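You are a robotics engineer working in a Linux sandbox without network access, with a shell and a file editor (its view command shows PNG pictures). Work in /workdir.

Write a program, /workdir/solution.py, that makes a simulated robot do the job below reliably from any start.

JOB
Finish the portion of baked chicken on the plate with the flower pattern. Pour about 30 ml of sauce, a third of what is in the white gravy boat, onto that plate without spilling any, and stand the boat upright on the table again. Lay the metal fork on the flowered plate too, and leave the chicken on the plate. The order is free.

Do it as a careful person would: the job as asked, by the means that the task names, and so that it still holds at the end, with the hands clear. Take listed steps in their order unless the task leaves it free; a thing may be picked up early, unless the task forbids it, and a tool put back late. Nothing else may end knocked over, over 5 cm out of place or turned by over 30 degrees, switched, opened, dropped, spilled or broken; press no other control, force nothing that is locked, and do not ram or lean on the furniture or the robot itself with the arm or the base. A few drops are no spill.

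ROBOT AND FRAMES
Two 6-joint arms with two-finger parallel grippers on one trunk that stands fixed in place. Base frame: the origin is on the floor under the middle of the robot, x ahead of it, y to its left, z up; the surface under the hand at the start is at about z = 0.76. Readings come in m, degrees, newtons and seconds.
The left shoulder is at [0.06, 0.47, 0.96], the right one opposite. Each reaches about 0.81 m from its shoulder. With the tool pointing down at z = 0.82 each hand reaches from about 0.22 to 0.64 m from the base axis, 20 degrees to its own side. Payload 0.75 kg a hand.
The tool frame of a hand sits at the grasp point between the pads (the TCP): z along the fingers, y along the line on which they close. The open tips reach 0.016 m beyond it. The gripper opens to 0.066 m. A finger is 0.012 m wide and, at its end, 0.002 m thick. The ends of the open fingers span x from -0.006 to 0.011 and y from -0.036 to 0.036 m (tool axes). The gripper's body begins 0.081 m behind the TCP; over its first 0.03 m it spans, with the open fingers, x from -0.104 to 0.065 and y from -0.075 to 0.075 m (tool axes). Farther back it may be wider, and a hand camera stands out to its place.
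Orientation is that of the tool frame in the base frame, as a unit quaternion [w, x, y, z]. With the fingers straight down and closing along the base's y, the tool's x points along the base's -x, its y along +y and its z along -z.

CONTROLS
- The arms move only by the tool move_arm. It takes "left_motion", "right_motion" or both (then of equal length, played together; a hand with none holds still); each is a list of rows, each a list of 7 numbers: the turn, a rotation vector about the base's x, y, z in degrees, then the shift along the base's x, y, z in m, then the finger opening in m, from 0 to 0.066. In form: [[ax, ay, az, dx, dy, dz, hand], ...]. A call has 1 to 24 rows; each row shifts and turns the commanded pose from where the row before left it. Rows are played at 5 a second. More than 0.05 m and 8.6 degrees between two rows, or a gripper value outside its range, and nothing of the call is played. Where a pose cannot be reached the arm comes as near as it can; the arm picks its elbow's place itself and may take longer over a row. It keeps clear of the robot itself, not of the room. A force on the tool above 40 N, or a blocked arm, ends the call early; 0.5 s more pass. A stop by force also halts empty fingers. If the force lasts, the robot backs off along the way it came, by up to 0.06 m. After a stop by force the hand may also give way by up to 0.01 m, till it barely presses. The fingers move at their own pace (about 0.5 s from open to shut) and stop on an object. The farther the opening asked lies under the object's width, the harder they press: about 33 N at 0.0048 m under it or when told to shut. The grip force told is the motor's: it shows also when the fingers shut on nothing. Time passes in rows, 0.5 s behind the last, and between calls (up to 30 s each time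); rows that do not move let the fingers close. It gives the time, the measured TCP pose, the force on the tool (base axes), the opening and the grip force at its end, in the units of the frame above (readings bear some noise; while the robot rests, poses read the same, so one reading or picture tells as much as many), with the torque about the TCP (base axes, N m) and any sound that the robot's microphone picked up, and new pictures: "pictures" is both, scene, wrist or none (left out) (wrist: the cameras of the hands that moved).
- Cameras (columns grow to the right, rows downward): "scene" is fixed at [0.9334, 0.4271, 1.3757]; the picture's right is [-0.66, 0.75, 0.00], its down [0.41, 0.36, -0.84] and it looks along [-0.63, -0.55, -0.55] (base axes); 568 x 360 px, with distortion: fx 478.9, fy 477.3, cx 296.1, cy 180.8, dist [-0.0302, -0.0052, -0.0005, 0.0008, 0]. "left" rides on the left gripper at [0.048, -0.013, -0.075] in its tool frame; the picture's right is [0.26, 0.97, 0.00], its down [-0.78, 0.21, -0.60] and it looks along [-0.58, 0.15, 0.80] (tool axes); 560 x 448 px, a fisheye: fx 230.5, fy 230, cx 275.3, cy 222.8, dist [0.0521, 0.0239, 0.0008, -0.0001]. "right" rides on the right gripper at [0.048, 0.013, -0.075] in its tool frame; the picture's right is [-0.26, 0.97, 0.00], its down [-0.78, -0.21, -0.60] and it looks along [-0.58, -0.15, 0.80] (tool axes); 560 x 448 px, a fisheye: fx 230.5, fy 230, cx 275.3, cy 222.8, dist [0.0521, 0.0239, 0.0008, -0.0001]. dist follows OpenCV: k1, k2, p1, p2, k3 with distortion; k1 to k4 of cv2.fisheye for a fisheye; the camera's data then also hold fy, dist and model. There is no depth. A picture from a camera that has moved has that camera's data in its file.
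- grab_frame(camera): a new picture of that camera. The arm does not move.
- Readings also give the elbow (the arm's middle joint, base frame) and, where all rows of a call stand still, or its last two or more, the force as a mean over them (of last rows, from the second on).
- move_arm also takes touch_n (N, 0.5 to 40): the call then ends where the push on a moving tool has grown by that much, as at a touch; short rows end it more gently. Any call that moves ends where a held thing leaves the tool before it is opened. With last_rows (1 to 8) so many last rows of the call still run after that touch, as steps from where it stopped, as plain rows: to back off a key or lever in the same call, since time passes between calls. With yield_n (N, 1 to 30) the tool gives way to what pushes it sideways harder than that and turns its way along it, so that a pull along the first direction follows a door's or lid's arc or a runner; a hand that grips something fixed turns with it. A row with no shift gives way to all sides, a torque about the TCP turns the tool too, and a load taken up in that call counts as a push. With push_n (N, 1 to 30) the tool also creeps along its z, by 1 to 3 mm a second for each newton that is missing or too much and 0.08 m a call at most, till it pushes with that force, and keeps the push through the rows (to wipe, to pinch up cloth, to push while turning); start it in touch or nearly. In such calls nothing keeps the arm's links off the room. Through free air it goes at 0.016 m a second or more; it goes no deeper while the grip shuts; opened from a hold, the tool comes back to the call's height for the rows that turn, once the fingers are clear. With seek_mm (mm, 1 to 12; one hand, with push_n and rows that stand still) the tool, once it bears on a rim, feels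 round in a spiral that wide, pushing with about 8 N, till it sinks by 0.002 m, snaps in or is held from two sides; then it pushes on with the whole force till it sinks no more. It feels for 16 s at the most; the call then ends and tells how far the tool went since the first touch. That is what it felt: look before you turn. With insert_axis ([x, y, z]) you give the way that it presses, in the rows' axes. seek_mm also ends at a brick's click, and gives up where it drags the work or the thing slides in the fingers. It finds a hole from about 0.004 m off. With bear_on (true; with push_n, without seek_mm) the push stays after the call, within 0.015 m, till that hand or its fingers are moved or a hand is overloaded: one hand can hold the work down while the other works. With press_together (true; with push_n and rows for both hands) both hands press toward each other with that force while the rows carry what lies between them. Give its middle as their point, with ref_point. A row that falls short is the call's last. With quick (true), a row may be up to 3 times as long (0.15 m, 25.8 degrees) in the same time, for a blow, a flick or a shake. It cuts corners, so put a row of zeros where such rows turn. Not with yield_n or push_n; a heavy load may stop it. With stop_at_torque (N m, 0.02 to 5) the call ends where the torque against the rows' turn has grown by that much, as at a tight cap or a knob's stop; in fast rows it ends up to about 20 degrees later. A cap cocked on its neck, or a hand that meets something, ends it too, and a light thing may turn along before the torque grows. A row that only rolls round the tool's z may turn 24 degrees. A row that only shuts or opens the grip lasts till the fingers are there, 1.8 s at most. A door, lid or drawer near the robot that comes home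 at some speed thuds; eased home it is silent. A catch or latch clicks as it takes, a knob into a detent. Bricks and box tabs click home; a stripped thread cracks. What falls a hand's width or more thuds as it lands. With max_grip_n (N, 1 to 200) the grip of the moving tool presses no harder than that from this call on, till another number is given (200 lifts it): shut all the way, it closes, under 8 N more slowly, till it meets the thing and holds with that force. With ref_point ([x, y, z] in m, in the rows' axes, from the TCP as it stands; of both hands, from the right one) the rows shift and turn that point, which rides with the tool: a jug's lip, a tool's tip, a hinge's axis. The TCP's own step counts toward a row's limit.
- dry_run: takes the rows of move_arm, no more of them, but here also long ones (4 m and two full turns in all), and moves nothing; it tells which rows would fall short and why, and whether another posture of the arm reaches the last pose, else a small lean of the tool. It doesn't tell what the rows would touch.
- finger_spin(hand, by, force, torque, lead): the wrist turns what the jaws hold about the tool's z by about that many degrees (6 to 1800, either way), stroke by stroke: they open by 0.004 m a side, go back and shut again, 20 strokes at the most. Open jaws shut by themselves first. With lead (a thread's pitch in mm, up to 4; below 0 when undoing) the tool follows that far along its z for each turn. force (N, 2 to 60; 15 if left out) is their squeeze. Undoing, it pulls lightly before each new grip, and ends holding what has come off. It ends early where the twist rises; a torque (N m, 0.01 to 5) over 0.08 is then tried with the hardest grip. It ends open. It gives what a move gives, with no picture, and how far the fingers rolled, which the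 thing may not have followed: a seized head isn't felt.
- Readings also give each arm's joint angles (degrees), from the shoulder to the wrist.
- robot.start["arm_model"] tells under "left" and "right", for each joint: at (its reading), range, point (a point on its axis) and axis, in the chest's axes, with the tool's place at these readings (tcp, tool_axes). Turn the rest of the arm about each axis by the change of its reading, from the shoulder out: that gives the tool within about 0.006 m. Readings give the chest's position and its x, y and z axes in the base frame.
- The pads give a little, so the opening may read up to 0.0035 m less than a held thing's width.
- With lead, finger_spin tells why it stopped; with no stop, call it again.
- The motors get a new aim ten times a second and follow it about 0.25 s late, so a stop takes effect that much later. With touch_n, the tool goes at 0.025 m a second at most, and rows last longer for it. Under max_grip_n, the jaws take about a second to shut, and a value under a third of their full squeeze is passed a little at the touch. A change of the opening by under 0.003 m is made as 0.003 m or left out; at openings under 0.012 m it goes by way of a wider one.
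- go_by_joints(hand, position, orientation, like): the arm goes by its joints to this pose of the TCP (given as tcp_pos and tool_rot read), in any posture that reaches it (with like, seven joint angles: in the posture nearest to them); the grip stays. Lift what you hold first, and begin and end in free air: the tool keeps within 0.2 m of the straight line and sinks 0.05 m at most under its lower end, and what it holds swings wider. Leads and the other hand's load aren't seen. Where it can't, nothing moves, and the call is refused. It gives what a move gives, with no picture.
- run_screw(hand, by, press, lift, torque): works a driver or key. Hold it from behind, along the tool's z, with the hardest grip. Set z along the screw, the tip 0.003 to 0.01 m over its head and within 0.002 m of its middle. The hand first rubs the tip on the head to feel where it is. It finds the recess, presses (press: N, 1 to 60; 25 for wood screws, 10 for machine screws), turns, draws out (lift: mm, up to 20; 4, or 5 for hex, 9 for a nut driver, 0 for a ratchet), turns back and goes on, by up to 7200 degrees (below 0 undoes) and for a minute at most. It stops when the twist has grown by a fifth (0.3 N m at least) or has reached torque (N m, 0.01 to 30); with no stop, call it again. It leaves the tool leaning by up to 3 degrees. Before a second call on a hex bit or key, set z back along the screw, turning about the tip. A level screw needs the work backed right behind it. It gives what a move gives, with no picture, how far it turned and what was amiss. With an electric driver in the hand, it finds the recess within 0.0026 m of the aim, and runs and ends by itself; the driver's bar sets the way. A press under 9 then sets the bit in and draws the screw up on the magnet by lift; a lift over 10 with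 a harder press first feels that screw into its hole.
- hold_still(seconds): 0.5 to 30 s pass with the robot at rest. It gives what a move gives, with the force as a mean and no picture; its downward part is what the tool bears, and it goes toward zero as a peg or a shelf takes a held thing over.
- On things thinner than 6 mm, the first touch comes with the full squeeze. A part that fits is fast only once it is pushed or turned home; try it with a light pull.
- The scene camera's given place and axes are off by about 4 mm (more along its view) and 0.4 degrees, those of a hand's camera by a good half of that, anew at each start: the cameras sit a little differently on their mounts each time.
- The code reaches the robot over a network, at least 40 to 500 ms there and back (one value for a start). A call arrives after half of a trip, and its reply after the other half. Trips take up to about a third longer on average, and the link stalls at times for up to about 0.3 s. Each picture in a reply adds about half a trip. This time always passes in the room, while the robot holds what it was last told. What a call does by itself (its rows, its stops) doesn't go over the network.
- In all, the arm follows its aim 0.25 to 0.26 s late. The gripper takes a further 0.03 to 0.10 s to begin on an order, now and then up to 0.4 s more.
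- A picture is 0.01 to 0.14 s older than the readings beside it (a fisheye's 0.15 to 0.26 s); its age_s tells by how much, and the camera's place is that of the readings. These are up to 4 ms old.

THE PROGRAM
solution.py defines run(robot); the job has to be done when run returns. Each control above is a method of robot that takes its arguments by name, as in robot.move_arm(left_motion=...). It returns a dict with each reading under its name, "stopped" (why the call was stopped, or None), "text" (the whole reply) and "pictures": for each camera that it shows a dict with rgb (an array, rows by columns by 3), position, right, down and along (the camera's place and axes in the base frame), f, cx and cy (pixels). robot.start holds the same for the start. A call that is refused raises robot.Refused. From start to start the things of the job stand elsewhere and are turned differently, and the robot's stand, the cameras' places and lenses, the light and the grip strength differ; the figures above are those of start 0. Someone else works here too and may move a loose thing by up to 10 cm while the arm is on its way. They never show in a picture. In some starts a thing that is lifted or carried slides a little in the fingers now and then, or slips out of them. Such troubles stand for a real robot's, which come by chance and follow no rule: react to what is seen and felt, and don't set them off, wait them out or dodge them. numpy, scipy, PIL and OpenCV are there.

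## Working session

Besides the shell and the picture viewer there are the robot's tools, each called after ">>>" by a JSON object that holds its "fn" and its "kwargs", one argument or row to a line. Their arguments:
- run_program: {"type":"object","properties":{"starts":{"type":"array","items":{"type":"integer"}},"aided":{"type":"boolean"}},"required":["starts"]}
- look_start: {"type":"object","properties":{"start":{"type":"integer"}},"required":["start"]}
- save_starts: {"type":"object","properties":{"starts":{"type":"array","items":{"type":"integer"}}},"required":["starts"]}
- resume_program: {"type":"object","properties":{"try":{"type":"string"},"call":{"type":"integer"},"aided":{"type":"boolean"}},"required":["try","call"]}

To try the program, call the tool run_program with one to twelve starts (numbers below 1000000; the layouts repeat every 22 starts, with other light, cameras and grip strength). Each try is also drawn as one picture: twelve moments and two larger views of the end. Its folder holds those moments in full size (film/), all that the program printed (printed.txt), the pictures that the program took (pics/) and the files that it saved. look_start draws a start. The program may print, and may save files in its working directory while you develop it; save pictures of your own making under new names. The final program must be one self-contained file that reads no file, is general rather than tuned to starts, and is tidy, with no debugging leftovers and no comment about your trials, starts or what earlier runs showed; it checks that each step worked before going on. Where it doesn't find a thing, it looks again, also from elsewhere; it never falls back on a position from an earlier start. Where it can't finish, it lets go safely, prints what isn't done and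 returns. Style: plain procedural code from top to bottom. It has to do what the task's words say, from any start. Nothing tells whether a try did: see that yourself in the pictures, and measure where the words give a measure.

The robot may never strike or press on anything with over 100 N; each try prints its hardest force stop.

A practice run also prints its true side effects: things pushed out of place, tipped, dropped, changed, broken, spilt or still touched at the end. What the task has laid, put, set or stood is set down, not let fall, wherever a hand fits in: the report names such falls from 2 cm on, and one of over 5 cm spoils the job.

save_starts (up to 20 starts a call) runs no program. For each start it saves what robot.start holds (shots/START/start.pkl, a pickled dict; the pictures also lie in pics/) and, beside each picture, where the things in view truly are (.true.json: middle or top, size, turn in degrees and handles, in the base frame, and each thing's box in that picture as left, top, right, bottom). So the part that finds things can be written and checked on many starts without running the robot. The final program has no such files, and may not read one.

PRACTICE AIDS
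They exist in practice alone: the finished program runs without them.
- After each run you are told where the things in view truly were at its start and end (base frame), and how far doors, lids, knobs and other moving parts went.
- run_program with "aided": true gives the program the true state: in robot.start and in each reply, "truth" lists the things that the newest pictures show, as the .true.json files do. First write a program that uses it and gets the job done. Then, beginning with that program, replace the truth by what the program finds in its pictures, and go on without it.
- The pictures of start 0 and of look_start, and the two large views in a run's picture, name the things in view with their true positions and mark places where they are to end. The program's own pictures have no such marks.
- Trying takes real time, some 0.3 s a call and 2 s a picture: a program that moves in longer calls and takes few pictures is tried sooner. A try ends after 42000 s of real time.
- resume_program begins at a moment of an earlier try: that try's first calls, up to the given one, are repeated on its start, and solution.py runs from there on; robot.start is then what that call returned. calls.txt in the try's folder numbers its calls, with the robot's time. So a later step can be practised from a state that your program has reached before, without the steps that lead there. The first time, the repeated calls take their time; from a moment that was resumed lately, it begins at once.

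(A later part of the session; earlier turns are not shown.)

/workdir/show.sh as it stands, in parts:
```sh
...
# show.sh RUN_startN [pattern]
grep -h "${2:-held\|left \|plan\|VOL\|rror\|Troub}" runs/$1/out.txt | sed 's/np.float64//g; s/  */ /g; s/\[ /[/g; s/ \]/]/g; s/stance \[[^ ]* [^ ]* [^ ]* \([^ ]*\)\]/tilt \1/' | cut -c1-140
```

>>> {"fn": "run_program", "kwargs": {
  "starts": [100,101,102,103,104,105,106,107,108,109,110,111]
}}

```text
start 100: the program ran to its end; ended at 438 s after 261 calls; force stops 0; side effects: none; picture: runs/022_start100/film.png
truly, at the start (base frame, m): gravy boat middle [0.344, 0.053, 0.797], turned -91.0 degrees; flowered plate middle [0.54, 0.05, 0.771], turned 90.0 degrees; table top [0.58, 0.2, 0.76], turned 90.0 degrees; dinner fork middle [0.397, -0.123, 0.768], turned 179.0 degrees; pepper mill middle [0.41, -0.195, 0.85], turned 90.0 degrees; salt shaker middle [0.32, -0.2, 0.804], turned 90.0 degrees; lump of baked cheese with spinach middle [0.431, 0.326, 0.769]; baked cheese curd middle [0.46, 0.342, 0.768]; spinach clump middle [0.438, 0.377, 0.768]; baked cheese curd middle [0.508, 0.348, 0.767]; baked chicken thigh middle [0.589, 0.023, 0.789]; baked chicken thigh middle [0.582, 0.321, 0.776]; spinach clump middle [0.526, 0.384, 0.769]; tumbler middle [0.54, -0.22, 0.806], turned 90.0 degrees; foil-lined baking pan middle [0.598, 0.351, 0.788], turned -10.0 degrees; lump of baked cheese with spinach middle [0.441, 0.447, 0.767]
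truly, at the end (base frame, m): gravy boat middle [0.353, 0.148, 0.797], turned 108.0 degrees; flowered plate middle [0.54, 0.05, 0.771], turned 90.0 degrees; table top [0.58, 0.2, 0.76], turned 90.0 degrees; dinner fork middle [0.481, -0.009, 0.788], turned -51.0 degrees; pepper mill middle [0.41, -0.195, 0.85], turned 90.0 degrees; dinner plate middle [0.43, -0.4, 0.779], turned 90.0 degrees; dinner plate middle [0.43, -0.4, 0.772], turned 90.0 degrees; spinach clump middle [0.438, 0.377, 0.768]; lump of baked cheese with spinach middle [0.431, 0.326, 0.769]; baked cheese curd middle [0.46, 0.342, 0.768]; lump of baked cheese with spinach middle [0.441, 0.447, 0.767]; salt shaker middle [0.32, -0.2, 0.804], turned 90.0 degrees; baked chicken thigh middle [0.5, 0.445, 0.776]; baked cheese curd middle [0.508, 0.348, 0.767]; spinach clump middle [0.526, 0.384, 0.769]; spinach clump middle [0.556, 0.409, 0.772]
By the level in the boat, 30 ml of sauce have been poured.

start 101: the program ran to its end; ended at 370 s after 205 calls; force stops 0; side effects: none; picture: runs/022_start101/film.png
truly, at the start (base frame, m): gravy boat middle [0.39, 0.165, 0.797], turned 90.0 degrees; flowered plate middle [0.59, 0.05, 0.771], turned 90.0 degrees; table top [0.63, 0.2, 0.76], turned 90.0 degrees; dinner fork middle [0.373, -0.044, 0.768], turned 124.0 degrees; salt shaker middle [0.37, -0.2, 0.804], turned 90.0 degrees; pepper mill middle [0.46, -0.195, 0.85], turned 90.0 degrees; tumbler middle [0.59, -0.22, 0.806], turned 90.0 degrees; dinner plate middle [0.48, -0.4, 0.779], turned 90.0 degrees; dinner plate middle [0.48, -0.4, 0.772], turned 90.0 degrees; lump of baked cheese with spinach middle [0.481, 0.326, 0.769]; baked cheese curd middle [0.51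, 0.342, 0.768]; baked chicken thigh middle [0.639, 0.023, 0.789]; spinach clump middle [0.488, 0.377, 0.768]
truly, at the end (base frame, m): gravy boat middle [0.392, 0.157, 0.797], turned 89.0 degrees; flowered plate middle [0.59, 0.05, 0.771], turned 90.0 degrees; table top [0.63, 0.2, 0.76], turned 90.0 degrees; dinner fork middle [0.531, -0.01, 0.788], turned 134.0 degrees; pepper mill middle [0.46, -0.195, 0.85], turned 90.0 degrees; dinner plate middle [0.48, -0.4, 0.779], turned 90.0 degrees; salt shaker middle [0.37, -0.2, 0.804], turned 90.0 degrees; dinner plate middle [0.48, -0.4, 0.772], turned 90.0 degrees; lump of baked cheese with spinach middle [0.481, 0.326, 0.769]; baked chicken thigh middle [0.55, 0.445, 0.776]; lid middle [0.41, 0.66, 0.821], turned 94.0 degrees; tumbler middle [0.59, -0.22, 0.806], turned 90.0 degrees; baked chicken thigh middle [0.632, 0.321, 0.776]; food box middle [0.41, 0.66, 0.791], turned 94.0 degrees; foil-lined baking pan middle [0.648, 0.351, 0.788], turned -10.0 degrees; small bowl middle [0.58, 0.63, 0.794], turned 90.0 degrees
By the level in the boat, 31 ml of sauce have been poured.

start 102: the program ran to its end; ended at 360 s after 191 calls; force stops 0; side effects: none; picture: runs/022_start102/film.png
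truly, at the start (base frame, m): gravy boat middle [0.34, 0.115, 0.797], turned 90.0 degrees; flowered plate middle [0.54, 0.0, 0.771], turned 90.0 degrees; table top [0.58, 0.15, 0.76], turned 90.0 degrees; dinner fork middle [0.398, -0.178, 0.768], turned -4.0 degrees; lump of baked cheese with spinach middle [0.431, 0.276, 0.769]; baked cheese curd middle [0.46, 0.292, 0.768]; pepper mill middle [0.41, -0.245, 0.85], turned 90.0 degrees; spinach clump middle [0.438, 0.327, 0.768]; salt shaker middle [0.32, -0.25, 0.804], turned 90.0 degrees; baked cheese curd middle [0.508, 0.298, 0.767]; spinach clump middle [0.526, 0.334, 0.769]; baked chicken thigh middle [0.582, 0.271, 0.776]; lump of baked cheese with spinach middle [0.441, 0.397, 0.767]; baked chicken thigh middle [0.589, -0.027, 0.789]; baked chicken thigh middle [0.5, 0.395, 0.776]; foil-lined baking pan middle [0.598, 0.301, 0.788], turned -10.0 degrees
truly, at the end (base frame, m): gravy boat middle [0.344, 0.111, 0.797], turned 91.0 degrees; flowered plate middle [0.54, 0.0, 0.771], turned 90.0 degrees; table top [0.58, 0.15, 0.76], turned 90.0 degrees; dinner fork middle [0.478, -0.078, 0.787], turned -37.0 degrees; pepper mill middle [0.41, -0.245, 0.85], turned 90.0 degrees; salt shaker middle [0.32, -0.25, 0.804], turned 90.0 degrees; dinner plate middle [0.43, -0.45, 0.779], turned 90.0 degrees; lump of baked cheese with spinach middle [0.441, 0.397, 0.767]; dinner plate middle [0.43, -0.45, 0.772], turned 90.0 degrees; spinach clump middle [0.438, 0.327, 0.768]; baked chicken thigh middle [0.5, 0.395, 0.776]; lump of baked cheese with spinach middle [0.431, 0.276, 0.769]; baked cheese curd middle [0.46, 0.292, 0.768]; lid middle [0.36, 0.61, 0.821], turned 94.0 degrees; spinach clump middle [0.526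, 0.334, 0.769]; baked cheese curd middle [0.508, 0.298, 0.767]
By the level in the boat, 28 ml of sauce have been poured.

start 103: the program ran to its end; ended at 328 s after 186 calls; force stops 0; side effects: none; picture: runs/022_start103/film.png
truly, at the start (base frame, m): gravy boat middle [0.34, 0.265, 0.797], turned 90.0 degrees; flowered plate middle [0.54, 0.15, 0.771], turned 90.0 degrees; table top [0.58, 0.3, 0.76], turned 90.0 degrees; dinner fork middle [0.37, -0.026, 0.768], turned -176.0 degrees; pepper mill middle [0.41, -0.095, 0.85], turned 90.0 degrees; salt shaker middle [0.32, -0.1, 0.804], turned 90.0 degrees; tumbler middle [0.54, -0.12, 0.806], turned 90.0 degrees; lump of baked cheese with spinach middle [0.431, 0.426, 0.769]; baked cheese curd middle [0.46, 0.442, 0.768]; spinach clump middle [0.438, 0.477, 0.768]; baked cheese curd middle [0.508, 0.448, 0.767]; dinner plate middle [0.43, -0.3, 0.779], turned 90.0 degrees; baked chicken thigh middle [0.582, 0.421, 0.776]; dinner plate middle [0.43, -0.3, 0.772], turned 90.0 degrees; spinach clump middle [0.526, 0.484, 0.769]; baked chicken thigh middle [0.589, 0.123, 0.789]
truly, at the end (base frame, m): gravy boat middle [0.34, 0.259, 0.797], turned 91.0 degrees; flowered plate middle [0.54, 0.15, 0.771], turned 90.0 degrees; table top [0.58, 0.3, 0.76], turned 90.0 degrees; dinner fork middle [0.487, 0.078, 0.788], turned -50.0 degrees; lump of baked cheese with spinach middle [0.431, 0.426, 0.769]; dinner plate middle [0.43, -0.3, 0.779], turned 90.0 degrees; baked cheese curd middle [0.46, 0.442, 0.768]; dinner plate middle [0.43, -0.3, 0.772], turned 90.0 degrees; spinach clump middle [0.438, 0.477, 0.768]; baked cheese curd middle [0.508, 0.448, 0.767]; spinach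 clump middle [0.526, 0.484, 0.769]; lump of baked cheese with spinach middle [0.441, 0.547, 0.767]; baked chicken thigh middle [0.582, 0.421, 0.776]; baked chicken thigh middle [0.5, 0.545, 0.776]; pepper mill middle [0.41, -0.095, 0.85], turned 90.0 degrees; spinach clump middle [0.556, 0.509, 0.772]
By the level in the boat, 29 ml of sauce have been poured.

start 104: the program ran to its end; ended at 320 s after 207 calls; force stops 0; side effects: none; picture: runs/022_start104/film.png
truly, at the start (base frame, m): gravy boat middle [0.34, 0.215, 0.797], turned 90.0 degrees; flowered plate middle [0.54, 0.1, 0.771], turned 90.0 degrees; table top [0.58, 0.25, 0.76], turned 90.0 degrees; dinner fork middle [0.441, -0.066, 0.768], turned 178.0 degrees; pepper mill middle [0.41, -0.145, 0.85], turned 90.0 degrees; salt shaker middle [0.32, -0.15, 0.804], turned 90.0 degrees; tumbler middle [0.54, -0.17, 0.806], turned 90.0 degrees; dinner plate middle [0.43, -0.35, 0.779], turned 90.0 degrees; dinner plate middle [0.43, -0.35, 0.772], turned 90.0 degrees; lump of baked cheese with spinach middle [0.431, 0.376, 0.769]; baked chicken thigh middle [0.589, 0.074, 0.789]; baked cheese curd middle [0.46, 0.393, 0.768]; tumbler middle [0.655, -0.16, 0.806], turned 90.0 degrees; spinach clump middle [0.438, 0.428, 0.768]; baked cheese curd middle [0.508, 0.398, 0.767]; baked chicken thigh middle [0.582, 0.371, 0.776]
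truly, at the end (base frame, m): gravy boat middle [0.342, 0.21, 0.797], turned 88.0 degrees; flowered plate middle [0.54, 0.1, 0.771], turned 90.0 degrees; table top [0.58, 0.25, 0.76], turned 90.0 degrees; dinner fork middle [0.485, 0.034, 0.788], turned 143.0 degrees; lump of baked cheese with spinach middle [0.431, 0.376, 0.769]; spinach clump middle [0.438, 0.428, 0.768]; dinner plate middle [0.43, -0.35, 0.779], turned 90.0 degrees; baked cheese curd middle [0.46, 0.393, 0.768]; dinner plate middle [0.43, -0.35, 0.772], turned 90.0 degrees; baked cheese curd middle [0.508, 0.398, 0.767]; lump of baked cheese with spinach middle [0.441, 0.497, 0.767]; pepper mill middle [0.41, -0.145, 0.85], turned 90.0 degrees; baked chicken thigh middle [0.5, 0.495, 0.776]; spinach clump middle [0.526, 0.434, 0.769]; spinach clump middle [0.555, 0.459, 0.772]; baked chicken thigh middle [0.582, 0.371, 0.776]
By the level in the boat, 29 ml of sauce have been poured.

start 105: the program ran to its end; ended at 434 s after 229 calls; force stops 0; side effects: none; picture: runs/022_start105/film.png
truly, at the start (base frame, m): gravy boat middle [0.34, 0.165, 0.797], turned 90.0 degrees; flowered plate middle [0.54, 0.05, 0.771], turned 90.0 degrees; table top [0.58, 0.2, 0.76], turned 90.0 degrees; dinner fork middle [0.416, -0.118, 0.768], turned 3.0 degrees; pepper mill middle [0.41, -0.195, 0.85], turned 90.0 degrees; salt shaker middle [0.32, -0.2, 0.804], turned 90.0 degrees; tumbler middle [0.54, -0.22, 0.806], turned 90.0 degrees; dinner plate middle [0.43, -0.4, 0.779], turned 90.0 degrees; dinner plate middle [0.43, -0.4, 0.772], turned 90.0 degrees; tumbler middle [0.655, -0.21, 0.806], turned 90.0 degrees; lump of baked cheese with spinach middle [0.431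, 0.326, 0.769]; baked chicken thigh middle [0.589, 0.024, 0.789]; baked cheese curd middle [0.46, 0.343, 0.768]; spinach clump middle [0.438, 0.378, 0.768]; baked cheese curd middle [0.508, 0.348, 0.767]; baked chicken thigh middle [0.582, 0.321, 0.776]
truly, at the end (base frame, m): gravy boat middle [0.34, 0.163, 0.797], turned 92.0 degrees; flowered plate middle [0.539, 0.05, 0.771], turned 91.0 degrees; table top [0.58, 0.2, 0.76], turned 90.0 degrees; dinner fork middle [0.48, -0.005, 0.786], turned -45.0 degrees; pepper mill middle [0.41, -0.195, 0.85], turned 90.0 degrees; dinner plate middle [0.43, -0.4, 0.779], turned 90.0 degrees; dinner plate middle [0.43, -0.4, 0.772], turned 90.0 degrees; spinach clump middle [0.438, 0.378, 0.768]; lump of baked cheese with spinach middle [0.431, 0.326, 0.769]; baked cheese curd middle [0.46, 0.343, 0.768]; lump of baked cheese with spinach middle [0.441, 0.447, 0.767]; salt shaker middle [0.32, -0.2, 0.804], turned 90.0 degrees; baked chicken thigh middle [0.5, 0.445, 0.776]; baked cheese curd middle [0.508, 0.348, 0.767]; spinach clump middle [0.526, 0.384, 0.769]; spinach clump middle [0.555, 0.409, 0.772]
Interrupted: the fingers did not close on the fork's handle.
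By the level in the boat, 28 ml of sauce have been poured.

start 106: the program ran to its end; ended at 435 s after 242 calls; force stops 0; side effects: none; picture: runs/022_start106/film.png
truly, at the start (base frame, m): gravy boat middle [0.39, 0.165, 0.797], turned 90.0 degrees; flowered plate middle [0.59, 0.05, 0.771], turned 90.0 degrees; table top [0.63, 0.2, 0.76], turned 90.0 degrees; dinner fork middle [0.459, -0.126, 0.768], turned -176.0 degrees; pepper mill middle [0.46, -0.195, 0.85], turned 90.0 degrees; salt shaker middle [0.37, -0.2, 0.804], turned 90.0 degrees; lump of baked cheese with spinach middle [0.481, 0.326, 0.769]; tumbler middle [0.59, -0.22, 0.806], turned 90.0 degrees; baked cheese curd middle [0.51, 0.342, 0.768]; spinach clump middle [0.488, 0.377, 0.768]; dinner plate middle [0.48, -0.4, 0.779], turned 90.0 degrees; dinner plate middle [0.48, -0.4, 0.772], turned 90.0 degrees; baked cheese curd middle [0.558, 0.348, 0.767]; baked chicken thigh middle [0.639, 0.023, 0.789]; lump of baked cheese with spinach middle [0.491, 0.447, 0.767]; spinach clump middle [0.576, 0.384, 0.769]
truly, at the end (base frame, m): gravy boat middle [0.389, 0.158, 0.797], turned 89.0 degrees; flowered plate middle [0.59, 0.05, 0.771], turned 90.0 degrees; table top [0.63, 0.2, 0.76], turned 90.0 degrees; dinner fork middle [0.533, -0.022, 0.788], turned 137.0 degrees; pepper mill middle [0.46, -0.195, 0.85], turned 90.0 degrees; dinner plate middle [0.48, -0.4, 0.779], turned 90.0 degrees; salt shaker middle [0.37, -0.2, 0.804], turned 90.0 degrees; spinach clump middle [0.488, 0.377, 0.768]; lump of baked cheese with spinach middle [0.481, 0.326, 0.769]; dinner plate middle [0.48, -0.4, 0.772], turned 90.0 degrees; lump of baked cheese with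 spinach middle [0.491, 0.447, 0.767]; baked cheese curd middle [0.51, 0.342, 0.768]; baked chicken thigh middle [0.55, 0.445, 0.776]; baked cheese curd middle [0.558, 0.348, 0.767]; spinach clump middle [0.576, 0.384, 0.769]; lid middle [0.41, 0.66, 0.821], turned 94.0 degrees
Interrupted: the fork is no longer where it was.
By the level in the boat, 28 ml of sauce have been poured.

start 107: the program ran to its end; ended at 512 s after 240 calls; force stops 0; side effects: spilled 7 ml or g; spilled 7 ml, and the words allow no drop; something was spilt; picture: runs/022_start107/film.png
truly, at the start (base frame, m): gravy boat middle [0.34, 0.115, 0.797], turned 90.0 degrees; flowered plate middle [0.54, 0.0, 0.771], turned 90.0 degrees; table top [0.58, 0.15, 0.76], turned 90.0 degrees; dinner fork middle [0.361, -0.105, 0.768], turned 91.0 degrees; pepper mill middle [0.41, -0.245, 0.85], turned 90.0 degrees; salt shaker middle [0.32, -0.25, 0.804], turned 90.0 degrees; lump of baked cheese with spinach middle [0.431, 0.276, 0.769]; baked cheese curd middle [0.46, 0.293, 0.768]; spinach clump middle [0.438, 0.328, 0.768]; baked cheese curd middle [0.508, 0.298, 0.767]; spinach clump middle [0.526, 0.334, 0.769]; baked chicken thigh middle [0.582, 0.271, 0.776]; lump of baked cheese with spinach middle [0.441, 0.397, 0.767]; tumbler middle [0.54, -0.27, 0.806], turned 90.0 degrees; baked chicken thigh middle [0.5, 0.395, 0.776]; foil-lined baking pan middle [0.598, 0.302, 0.788], turned -10.0 degrees
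truly, at the end (base frame, m): gravy boat middle [0.341, 0.106, 0.797], turned 89.0 degrees; flowered plate middle [0.538, -0.001, 0.771], turned 90.0 degrees; table top [0.58, 0.15, 0.76], turned 90.0 degrees; dinner fork middle [0.468, -0.042, 0.786], turned 116.0 degrees; pepper mill middle [0.41, -0.245, 0.85], turned 90.0 degrees; salt shaker middle [0.32, -0.25, 0.804], turned 90.0 degrees; spinach clump middle [0.438, 0.328, 0.768]; lump of baked cheese with spinach middle [0.441, 0.397, 0.767]; dinner plate middle [0.43, -0.45, 0.779], turned 90.0 degrees; dinner plate middle [0.43, -0.45, 0.772], turned 90.0 degrees; lump of baked cheese with spinach middle [0.431, 0.276, 0.769]; baked chicken thigh middle [0.5, 0.395, 0.776]; baked cheese curd middle [0.46, 0.293, 0.768]; baked cheese curd middle [0.508, 0.298, 0.767]; spinach clump middle [0.526, 0.334, 0.769]; tumbler middle [0.54, -0.27, 0.806], turned 90.0 degrees
Interrupted: the fork is no longer where it was.
Going on after this: the left arm was stopped: stopped in row 8 (left hand): the held thing left the tool; the commanded pose is now the measured one.
By the level in the boat, 58 ml of sauce have been poured.

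start 108: the program ran to its end; ended at 544 s after 293 calls; force stops 2, the hardest at 50 N; side effects: none; picture: runs/022_start108/film.png
truly, at the start (base frame, m): gravy boat middle [0.34, 0.115, 0.797], turned 90.0 degrees; flowered plate middle [0.54, 0.0, 0.771], turned 90.0 degrees; table top [0.58, 0.15, 0.76], turned 90.0 degrees; dinner fork middle [0.426, -0.182, 0.768], turned -4.0 degrees; pepper mill middle [0.41, -0.245, 0.85], turned 90.0 degrees; salt shaker middle [0.32, -0.25, 0.804], turned 90.0 degrees; lump of baked cheese with spinach middle [0.431, 0.276, 0.769]; baked cheese curd middle [0.46, 0.292, 0.768]; spinach clump middle [0.438, 0.327, 0.768]; tumbler middle [0.54, -0.27, 0.806], turned 90.0 degrees; baked cheese curd middle [0.508, 0.298, 0.767]; baked chicken thigh middle [0.589, -0.027, 0.789]; baked chicken thigh middle [0.582, 0.271, 0.776]; spinach clump middle [0.526, 0.334, 0.769]; lump of baked cheese with spinach middle [0.441, 0.397, 0.767]; foil-lined baking pan middle [0.598, 0.301, 0.788], turned -10.0 degrees
truly, at the end (base frame, m): gravy boat middle [0.345, 0.113, 0.797], turned 90.0 degrees; flowered plate middle [0.54, 0.0, 0.771], turned 90.0 degrees; table top [0.58, 0.15, 0.76], turned 90.0 degrees; dinner fork middle [0.484, -0.055, 0.787], turned -35.0 degrees; pepper mill middle [0.41, -0.245, 0.85], turned 90.0 degrees; lump of baked cheese with spinach middle [0.441, 0.397, 0.767]; spinach clump middle [0.438, 0.327, 0.768]; salt shaker middle [0.32, -0.25, 0.804], turned 90.0 degrees; dinner plate middle [0.43, -0.45, 0.779], turned 90.0 degrees; lump of baked cheese with spinach middle [0.431, 0.276, 0.769]; baked chicken thigh middle [0.5, 0.395, 0.776]; dinner plate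 middle [0.43, -0.45, 0.772], turned 90.0 degrees; baked cheese curd middle [0.46, 0.292, 0.768]; baked cheese curd middle [0.508, 0.298, 0.767]; spinach clump middle [0.526, 0.334, 0.769]; tumbler middle [0.54, -0.27, 0.806], turned 90.0 degrees
Interrupted: the fingers did not close on the fork's handle.
Interrupted: the right arm was stopped: stopped in row 2 (right hand): the force on the tool passed its limit at 47 N (the readings are from after the stop); the commanded pose is now the measured one.
Interrupted: the fingers did not close on the fork's handle.
By the level in the boat, 28 ml of sauce have been poured.

start 109: the program ran to its end; ended at 351 s after 179 calls; force stops 0; side effects: none; picture: runs/022_start109/film.png
truly, at the start (base frame, m): gravy boat middle [0.34, 0.165, 0.797], turned 90.0 degrees; flowered plate middle [0.54, 0.05, 0.771], turned 90.0 degrees; table top [0.58, 0.2, 0.76], turned 90.0 degrees; dinner fork middle [0.356, -0.124, 0.767], turned 3.0 degrees; pepper mill middle [0.41, -0.195, 0.85], turned 90.0 degrees; salt shaker middle [0.32, -0.2, 0.804], turned 90.0 degrees; tumbler middle [0.54, -0.22, 0.806], turned 90.0 degrees; lump of baked cheese with spinach middle [0.431, 0.326, 0.769]; baked cheese curd middle [0.46, 0.342, 0.768]; dinner plate middle [0.43, -0.4, 0.779], turned 90.0 degrees; dinner plate middle [0.43, -0.4, 0.772], turned 90.0 degrees; baked chicken thigh middle [0.589, 0.023, 0.789]; spinach clump middle [0.438, 0.377, 0.768]; baked cheese curd middle [0.508, 0.348, 0.767]; tumbler middle [0.655, -0.21, 0.806], turned 90.0 degrees; baked chicken thigh middle [0.582, 0.321, 0.776]
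truly, at the end (base frame, m): gravy boat middle [0.34, 0.162, 0.797], turned 90.0 degrees; flowered plate middle [0.537, 0.049, 0.771], turned 92.0 degrees; table top [0.58, 0.2, 0.76], turned 90.0 degrees; dinner fork middle [0.486, -0.01, 0.786], turned -35.0 degrees; pepper mill middle [0.41, -0.195, 0.85], turned 90.0 degrees; dinner plate middle [0.43, -0.4, 0.779], turned 90.0 degrees; spinach clump middle [0.438, 0.377, 0.768]; dinner plate middle [0.43, -0.4, 0.772], turned 90.0 degrees; lump of baked cheese with spinach middle [0.431, 0.326, 0.769]; lump of baked cheese with spinach middle [0.441, 0.447, 0.767]; baked cheese curd middle [0.46, 0.342, 0.768]; baked chicken thigh middle [0.5, 0.445, 0.776]; salt shaker middle [0.32, -0.2, 0.804], turned 90.0 degrees; baked cheese curd middle [0.508, 0.348, 0.767]; spinach clump middle [0.526, 0.384, 0.769]; spinach clump middle [0.556, 0.409, 0.772]
By the level in the boat, 30 ml of sauce have been poured.

start 110: the program ran to its end; ended at 369 s after 219 calls; force stops 0; side effects: none; picture: runs/022_start110/film.png
truly, at the start (base frame, m): gravy boat middle [0.34, 0.115, 0.797], turned 90.0 degrees; flowered plate middle [0.54, 0.0, 0.771], turned 90.0 degrees; table top [0.58, 0.15, 0.76], turned 90.0 degrees; dinner fork middle [0.328, -0.112, 0.768], turned -123.0 degrees; pepper mill middle [0.41, -0.245, 0.85], turned 90.0 degrees; salt shaker middle [0.32, -0.25, 0.804], turned 90.0 degrees; lump of baked cheese with spinach middle [0.431, 0.276, 0.769]; tumbler middle [0.54, -0.27, 0.806], turned 90.0 degrees; baked cheese curd middle [0.46, 0.292, 0.768]; spinach clump middle [0.438, 0.327, 0.768]; baked chicken thigh middle [0.589, -0.027, 0.789]; baked cheese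 curd middle [0.508, 0.298, 0.767]; spinach clump middle [0.526, 0.334, 0.769]; baked chicken thigh middle [0.582, 0.271, 0.776]; lump of baked cheese with spinach middle [0.441, 0.397, 0.767]; dinner plate middle [0.43, -0.45, 0.779], turned 90.0 degrees
truly, at the end (base frame, m): gravy boat middle [0.342, 0.11, 0.797], turned 89.0 degrees; flowered plate middle [0.54, 0.0, 0.771], turned 90.0 degrees; table top [0.58, 0.15, 0.76], turned 90.0 degrees; dinner fork middle [0.482, -0.054, 0.787], turned 122.0 degrees; pepper mill middle [0.41, -0.245, 0.85], turned 90.0 degrees; salt shaker middle [0.32, -0.25, 0.804], turned 90.0 degrees; lump of baked cheese with spinach middle [0.441, 0.397, 0.767]; dinner plate middle [0.43, -0.45, 0.779], turned 90.0 degrees; spinach clump middle [0.438, 0.327, 0.768]; dinner plate middle [0.43, -0.45, 0.772], turned 90.0 degrees; lump of baked cheese with spinach middle [0.431, 0.276, 0.769]; baked chicken thigh middle [0.5, 0.395, 0.776]; baked cheese curd middle [0.46, 0.292, 0.768]; baked cheese curd middle [0.508, 0.298, 0.767]; spinach clump middle [0.526, 0.334, 0.769]; lid middle [0.36, 0.61, 0.821], turned 94.0 degrees
Interrupted: the fork is no longer where it was.
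By the level in the boat, 29 ml of sauce have been poured.

start 111: the program ran to its end; ended at 360 s after 193 calls; force stops 0; side effects: none; picture: runs/022_start111/film.png
truly, at the start (base frame, m): gravy boat middle [0.34, 0.165, 0.797], turned 90.0 degrees; flowered plate middle [0.54, 0.05, 0.771], turned 90.0 degrees; table top [0.58, 0.2, 0.76], turned 90.0 degrees; dinner fork middle [0.346, -0.065, 0.768], turned -89.0 degrees; pepper mill middle [0.41, -0.195, 0.85], turned 90.0 degrees; salt shaker middle [0.32, -0.2, 0.804], turned 90.0 degrees; lump of baked cheese with spinach middle [0.431, 0.326, 0.769]; tumbler middle [0.54, -0.22, 0.806], turned 90.0 degrees; baked cheese curd middle [0.46, 0.342, 0.768]; spinach clump middle [0.438, 0.377, 0.768]; baked chicken thigh middle [0.589, 0.023, 0.789]; baked cheese curd middle [0.508, 0.348, 0.767]; spinach clump middle [0.526, 0.384, 0.769]; baked chicken thigh middle [0.582, 0.321, 0.776]; lump of baked cheese with spinach middle [0.441, 0.447, 0.767]; baked chicken thigh middle [0.5, 0.445, 0.776]
truly, at the end (base frame, m): gravy boat middle [0.339, 0.16, 0.797], turned 89.0 degrees; flowered plate middle [0.538, 0.049, 0.771], turned 90.0 degrees; table top [0.58, 0.2, 0.76], turned 90.0 degrees; dinner fork middle [0.489, -0.013, 0.786], turned -34.0 degrees; pepper mill middle [0.41, -0.195, 0.85], turned 90.0 degrees; dinner plate middle [0.43, -0.4, 0.779], turned 90.0 degrees; spinach clump middle [0.438, 0.377, 0.768]; lump of baked cheese with spinach middle [0.431, 0.326, 0.769]; dinner plate middle [0.43, -0.4, 0.772], turned 90.0 degrees; baked cheese curd middle [0.46, 0.342, 0.768]; lump of baked cheese with spinach middle [0.441, 0.447, 0.767]; baked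 chicken thigh middle [0.5, 0.445, 0.776]; baked cheese curd middle [0.508, 0.348, 0.767]; salt shaker middle [0.32, -0.2, 0.804], turned 90.0 degrees; spinach clump middle [0.526, 0.384, 0.769]; spinach clump middle [0.556, 0.409, 0.772]
By the level in the boat, 29 ml of sauce have been poured.
```

```bash
cd /workdir; cat runs/022_start107/out.txt | cut -c1-190 | sed -n '/== pour_sauce/,$p'
```

```text
   == pour_sauce 286.9 351.0
   plate 0.6 0.79 95 [0.5501 0.0138 0.7777]
   mill 1.0 [ 0.411 -0.251  0.76 ]
   boat 0.83 0.61 [np.float64(1.0), np.float64(0.81)] [0.3494 0.1199 0.7573] -88.1
   pourer left 9.1 141
   plate 0.42 0.95 94 [0.5485 0.0133 0.7815]
   boat 0.77 0.59 [np.float64(0.93), np.float64(0.56)] [0.3462 0.1212 0.7608] -88.6
   plan [-28.  21. -65.  21.] 7.3
   near 0.96 [0.2 0.2 0.2] [-0.4 -0.   0.3]
   plate 0.31 0.85 77 [ 0.5448 -0.0122  0.7781]
   plate 0.72 0.98 117 [ 0.5369 -0.0067  0.7814]
   near 0.87 [-0.1  1.2  0.4] [-0.  -0.2 -0.5]
   near 0.96 [ 0.1 -0.2  0.5] [-0.2 -0.1  0.5]
   at [-0.6  0.7 -0.7] [-0.1  0.2 -0.2]
   held t 396.5 0.95 slip [-0.3 -0.1  0.1] [-2.9  1.  -0.5] stance [  0.35    0.024 -88.238  -0.269] low 0.0017 gap 0.0081 24.8 true None
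   held t 401.3 0.95 slip [ 0.4 10.1  1.4] [-3.6  0.3 -1.1] stance [  0.351   0.015 -87.433   5.135] low 0.0023 gap 0.0085 6.8 true None
   held t 405.1 0.95 slip [ 0.3 23.4 -0.1] [-3.   0.3 -0.8] stance [  0.35    0.008 -88.328  12.972] low 0.0031 gap 0.0085 6.5 true None
   held t 406.9 0.98 slip [-0.5 36.7 -0.9] [-2.2  0.5 -0.4] stance [  0.348   0.002 -89.31   20.969] low 0.0039 gap 0.0085 6.1 true None
   held t 410.6 0.96 slip [-0.5 37.4 -0.8] [-1.9  0.5 -0.6] stance [  0.348   0.002 -89.271  21.33 ] low 0.0145 gap 0.0083 25.0 true None
   held t 413.1 0.68 slip [-1.9 56.7 -1.8] [-1.3  0.5  1.5] stance [  0.348   0.024 -90.096  40.295] low 0.0134 gap 0.0103 25.4 true None
   held t 419.6 0.6 slip [-2.8 58.5 -1.9] [-1.4  0.7  0.8] stance [  0.406   0.013 -81.357  22.288] low 0.0822 gap 0.0103 25.2 true None
   held t 423.0 0.58 slip [-3.4 58.7 -2. ] [-1.4  0.9  1. ] stance [  0.459   0.024 -73.522  20.754] low 0.0852 gap 0.0103 24.8 true None
   held t 426.4 0.61 slip [-3.1 58.8 -2.4] [-1.3  0.7  1.1] stance [  0.518   0.034 -65.239  21.246] low 0.0839 gap 0.0103 25.6 true None
   plate 0.27 0.78 80 [ 0.5427 -0.0145  0.7784]
   plate 0.53 0.87 104 [ 0.5368 -0.0067  0.7813]
   plate shifts [0.0031 0.0001]
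   held t 430.6 0.51 slip [-2.7 58.8 -2.4] [-1.3  0.7  1.2] stance [  0.518   0.035 -65.287  33.623] low 0.0336 gap 0.0103 25.1 true None
   left 90.0 tilt 33.3 flow 0.0
   held t 433.3 0.52 slip [-2.3 58.7 -2.7] [-1.3  0.6  1.2] stance [  0.518   0.034 -65.177  35.526] low 0.0307 gap 0.0103 25.6 true None
   left 90.0 tilt 35.3 flow 0.0
   held t 435.9 0.5 slip [-1.8 58.7 -3. ] [-1.2  0.5  1.2] stance [  0.517   0.034 -65.252  37.459] low 0.0318 gap 0.0103 25.0 true None
   left 89.3 tilt 37.2 flow 0.25
   held t 437.6 0.48 slip [-3.2 58.7 -2.4] [-1.3  0.8  1. ] stance [  0.518   0.033 -65.618  38.964] low 0.0319 gap 0.0103 25.1 true None
   left 88.0 tilt 38.7 flow 0.71
   held t 439.3 0.57 slip [ 2.5 39.6 -2.1] [-6.1 -0.3  8.6] stance [  0.533   0.013 -63.658  21.885] low 0.0509 gap 0.0103 25.3 true None
   left 88.0 tilt 21.9 flow 0.0
   held t 444.3 0.7 slip [-1.1 47.2 -2.9] [-12.1  -1.9   0.4] stance [  0.517   0.037 -67.563  48.242] low 0.0264 gap 0.01 24.7 true None
   left 65.2 tilt 48.2 flow 2.52
   held t 455.7 0.59 slip [-1.3 58.7 -2.4] [-11.4   0.5   1.2] stance [  0.51    0.046 -67.463  32.319] low 0.0419 gap 0.01 24.8 true None
   held t 459.6 0.61 slip [-2.3 58.7 -2. ] [-11.6   0.8   1.1] stance [  0.461   0.023 -74.751  20.532] low 0.0869 gap 0.01 24.9 true None
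   held t 463.1 0.64 slip [-1.9 58.7 -2.2] [-11.2   0.7   1.2] stance [  0.404   0.013 -81.866  21.071] low 0.0773 gap 0.01 25.2 true None
   held t 465.5 0.61 slip [-1.7 58.7 -2.3] [-11.2   0.6   1.1] stance [  0.352   0.001 -88.272  21.049] low 0.0795 gap 0.01 24.9 true None
Going on after this: the left arm was stopped: stopped in row 8 (left hand): the held thing left the tool; the commanded pose is now the measured one.
   held t 484.6 0.89 slip [-1.6  2.  -3.6] [-10.   -0.9   0.8] stance [  0.346   0.017 -90.506   0.904] low 0.0019 gap 0.0089 26.0 true None
   near 0.92 [-0.7 -1.2 -1.3] [-0.3  0.   1.4]
By the level in the boat, 58 ml of sauce have been poured.
   VOL 91.5 57.7
   == lay_fork 489.9 357.9
   plate 0.46 0.95 93 [ 0.5449 -0.0122  0.7801]
   on plate 0.95 0.08 [-0.074 -0.03 ]
   == clear_hands 499.0 505.6
```

View /workdir/runs/022_start107/film.png

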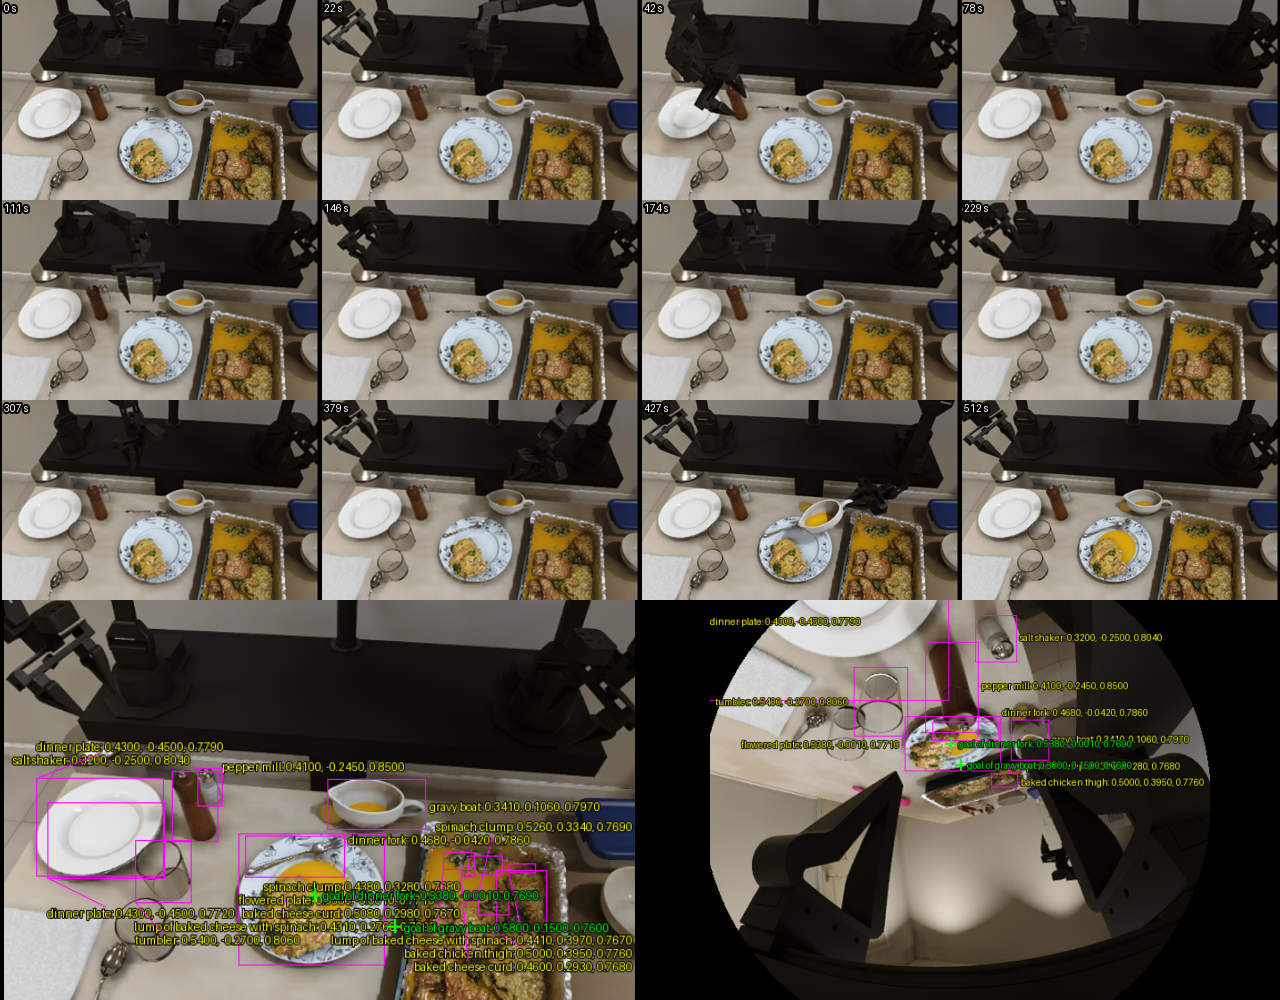

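```bash
cd /workdir; ls -l --time-style=full-iso solution.py runs/022_*/out.txt runs/022_*/film.png | awk '{print $7,$9}' | cut -c1-8,19-; ls -l --time-style=full-iso runs/022_start110/pics | awk '{print $7,$9}' | sed -n '2p;20p;60p;100p;$p'; ls runs/022_start110; tail -5 runs/022_start110/calls.txt | cut -c1-150; for s in runs/022_*; do echo $s $(grep -m1 "held t" $s/out.txt | sed 's/.*gap/gap/') "| slips" $(grep "held t" $s/out.txt | sed 's/.*slip \[//; s/\].*//' | awk '{printf "%d ", $2}'); done
```

```text
00:00:00 runs/022_start100/film.png
05:17:41 runs/022_start100/out.txt
00:00:00 runs/022_start101/film.png
05:22:55 runs/022_start101/out.txt
00:00:00 runs/022_start102/film.png
05:19:31 runs/022_start102/out.txt
00:00:00 runs/022_start103/film.png
05:05:23 runs/022_start103/out.txt
00:00:00 runs/022_start104/film.png
04:57:14 runs/022_start104/out.txt
00:00:00 runs/022_start105/film.png
05:20:22 runs/022_start105/out.txt
00:00:00 runs/022_start106/film.png
05:15:49 runs/022_start106/out.txt
00:00:00 runs/022_start107/film.png
04:19:37 runs/022_start107/out.txt
00:00:00 runs/022_start108/film.png
05:21:43 runs/022_start108/out.txt
00:00:00 runs/022_start109/film.png
05:17:28 runs/022_start109/out.txt
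00:00:00 runs/022_start110/film.png
05:11:30 runs/022_start110/out.txt
00:00:00 runs/022_start111/film.png
05:22:13 runs/022_start111/out.txt
03:29:52 solution.py
00:00:00.000000000 000_left.json
00:00:00.000000000 019_left.json
00:00:00.000000000 078_right.json
00:00:00.000000000 152_left.json
00:00:00.000000000 248_right.png
calls.txt
film
film.png
log.pkl
out.txt
pics
printed.txt
solution.py
215 360.7 s move_arm
216 361.9 s move_arm
217 362.0 s grab_frame
218 367.7 s move_arm
219 368.9 s move_arm
runs/022_start100 gap 0.008 32.1 true None | slips 0 9 22 34 34 35 35 35 34 34 34 34 34 35 35 35 35 35 35 35 34 35 35 35 35 1
runs/022_start101 gap 0.0078 33.1 true None | slips 0 11 25 37 36 37 37 36 37 36 37 37 37 37 37 37 37 37 37 37 37 37 37 37 37 37 37 2 2 2 1
runs/022_start102 gap 0.0082 32.8 true None | slips 0 9 23 37 37 37 37 37 37 37 37 37 37 37 37 37 37 37 37 37 37 37 37 37 37 37 37 1
runs/022_start103 gap 0.0077 28.0 true None | slips 0 12 23 35 35 35 35 35 35 35 35 35 35 35 35 35 35 35 35 35 35 35 35 35 35 35 35 35 0
runs/022_start104 gap 0.008 33.7 true None | slips 0 11 22 35 36 36 36 36 35 35 36 36 36 36 36 36 36 36 36 36 36 36 36 35 36 35 35 35 36 36 36 36 37 1
runs/022_start105 gap 0.0081 26.0 true None | slips 0 12 24 35 35 35 35 35 35 35 35 35 35 35 35 35 35 35 35 35 35 35 35 35 35 35 35 39 39 0
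runs/022_start106 gap 0.0079 32.6 true None | slips 0 12 24 35 35 35 35 35 35 35 35 35 35 35 35 35 35 35 35 35 35 35 35 35 35 35 35 35 35 0
runs/022_start107 gap 0.0081 24.8 true None | slips 0 10 23 36 37 56 58 58 58 58 58 58 58 39 47 58 58 58 58 0 2
runs/022_start108 gap 0.0078 33.5 true None | slips 0 11 23 35 35 35 35 35 35 35 35 35 35 35 35 35 35 35 35 35 35 35 35 35 35 35 35 35 35 35 1
runs/022_start109 gap 0.0078 33.3 true None | slips 0 12 22 35 35 35 35 35 35 35 35 35 35 35 35 35 35 35 35 35 35 35 35 35 35 35 0
runs/022_start110 gap 0.0079 30.8 true None | slips 0 10 22 35 35 35 35 35 35 35 35 35 35 35 35 35 35 35 35 35 35 35 35 35 35 35 35 35 35 35 1
runs/022_start111 gap 0.0075 32.8 true None | slips 0 10 23 35 35 35 35 37 37 37 37 37 37 37 37 37 38 38 37 37 37 37 38 38 38 38 38 0
```

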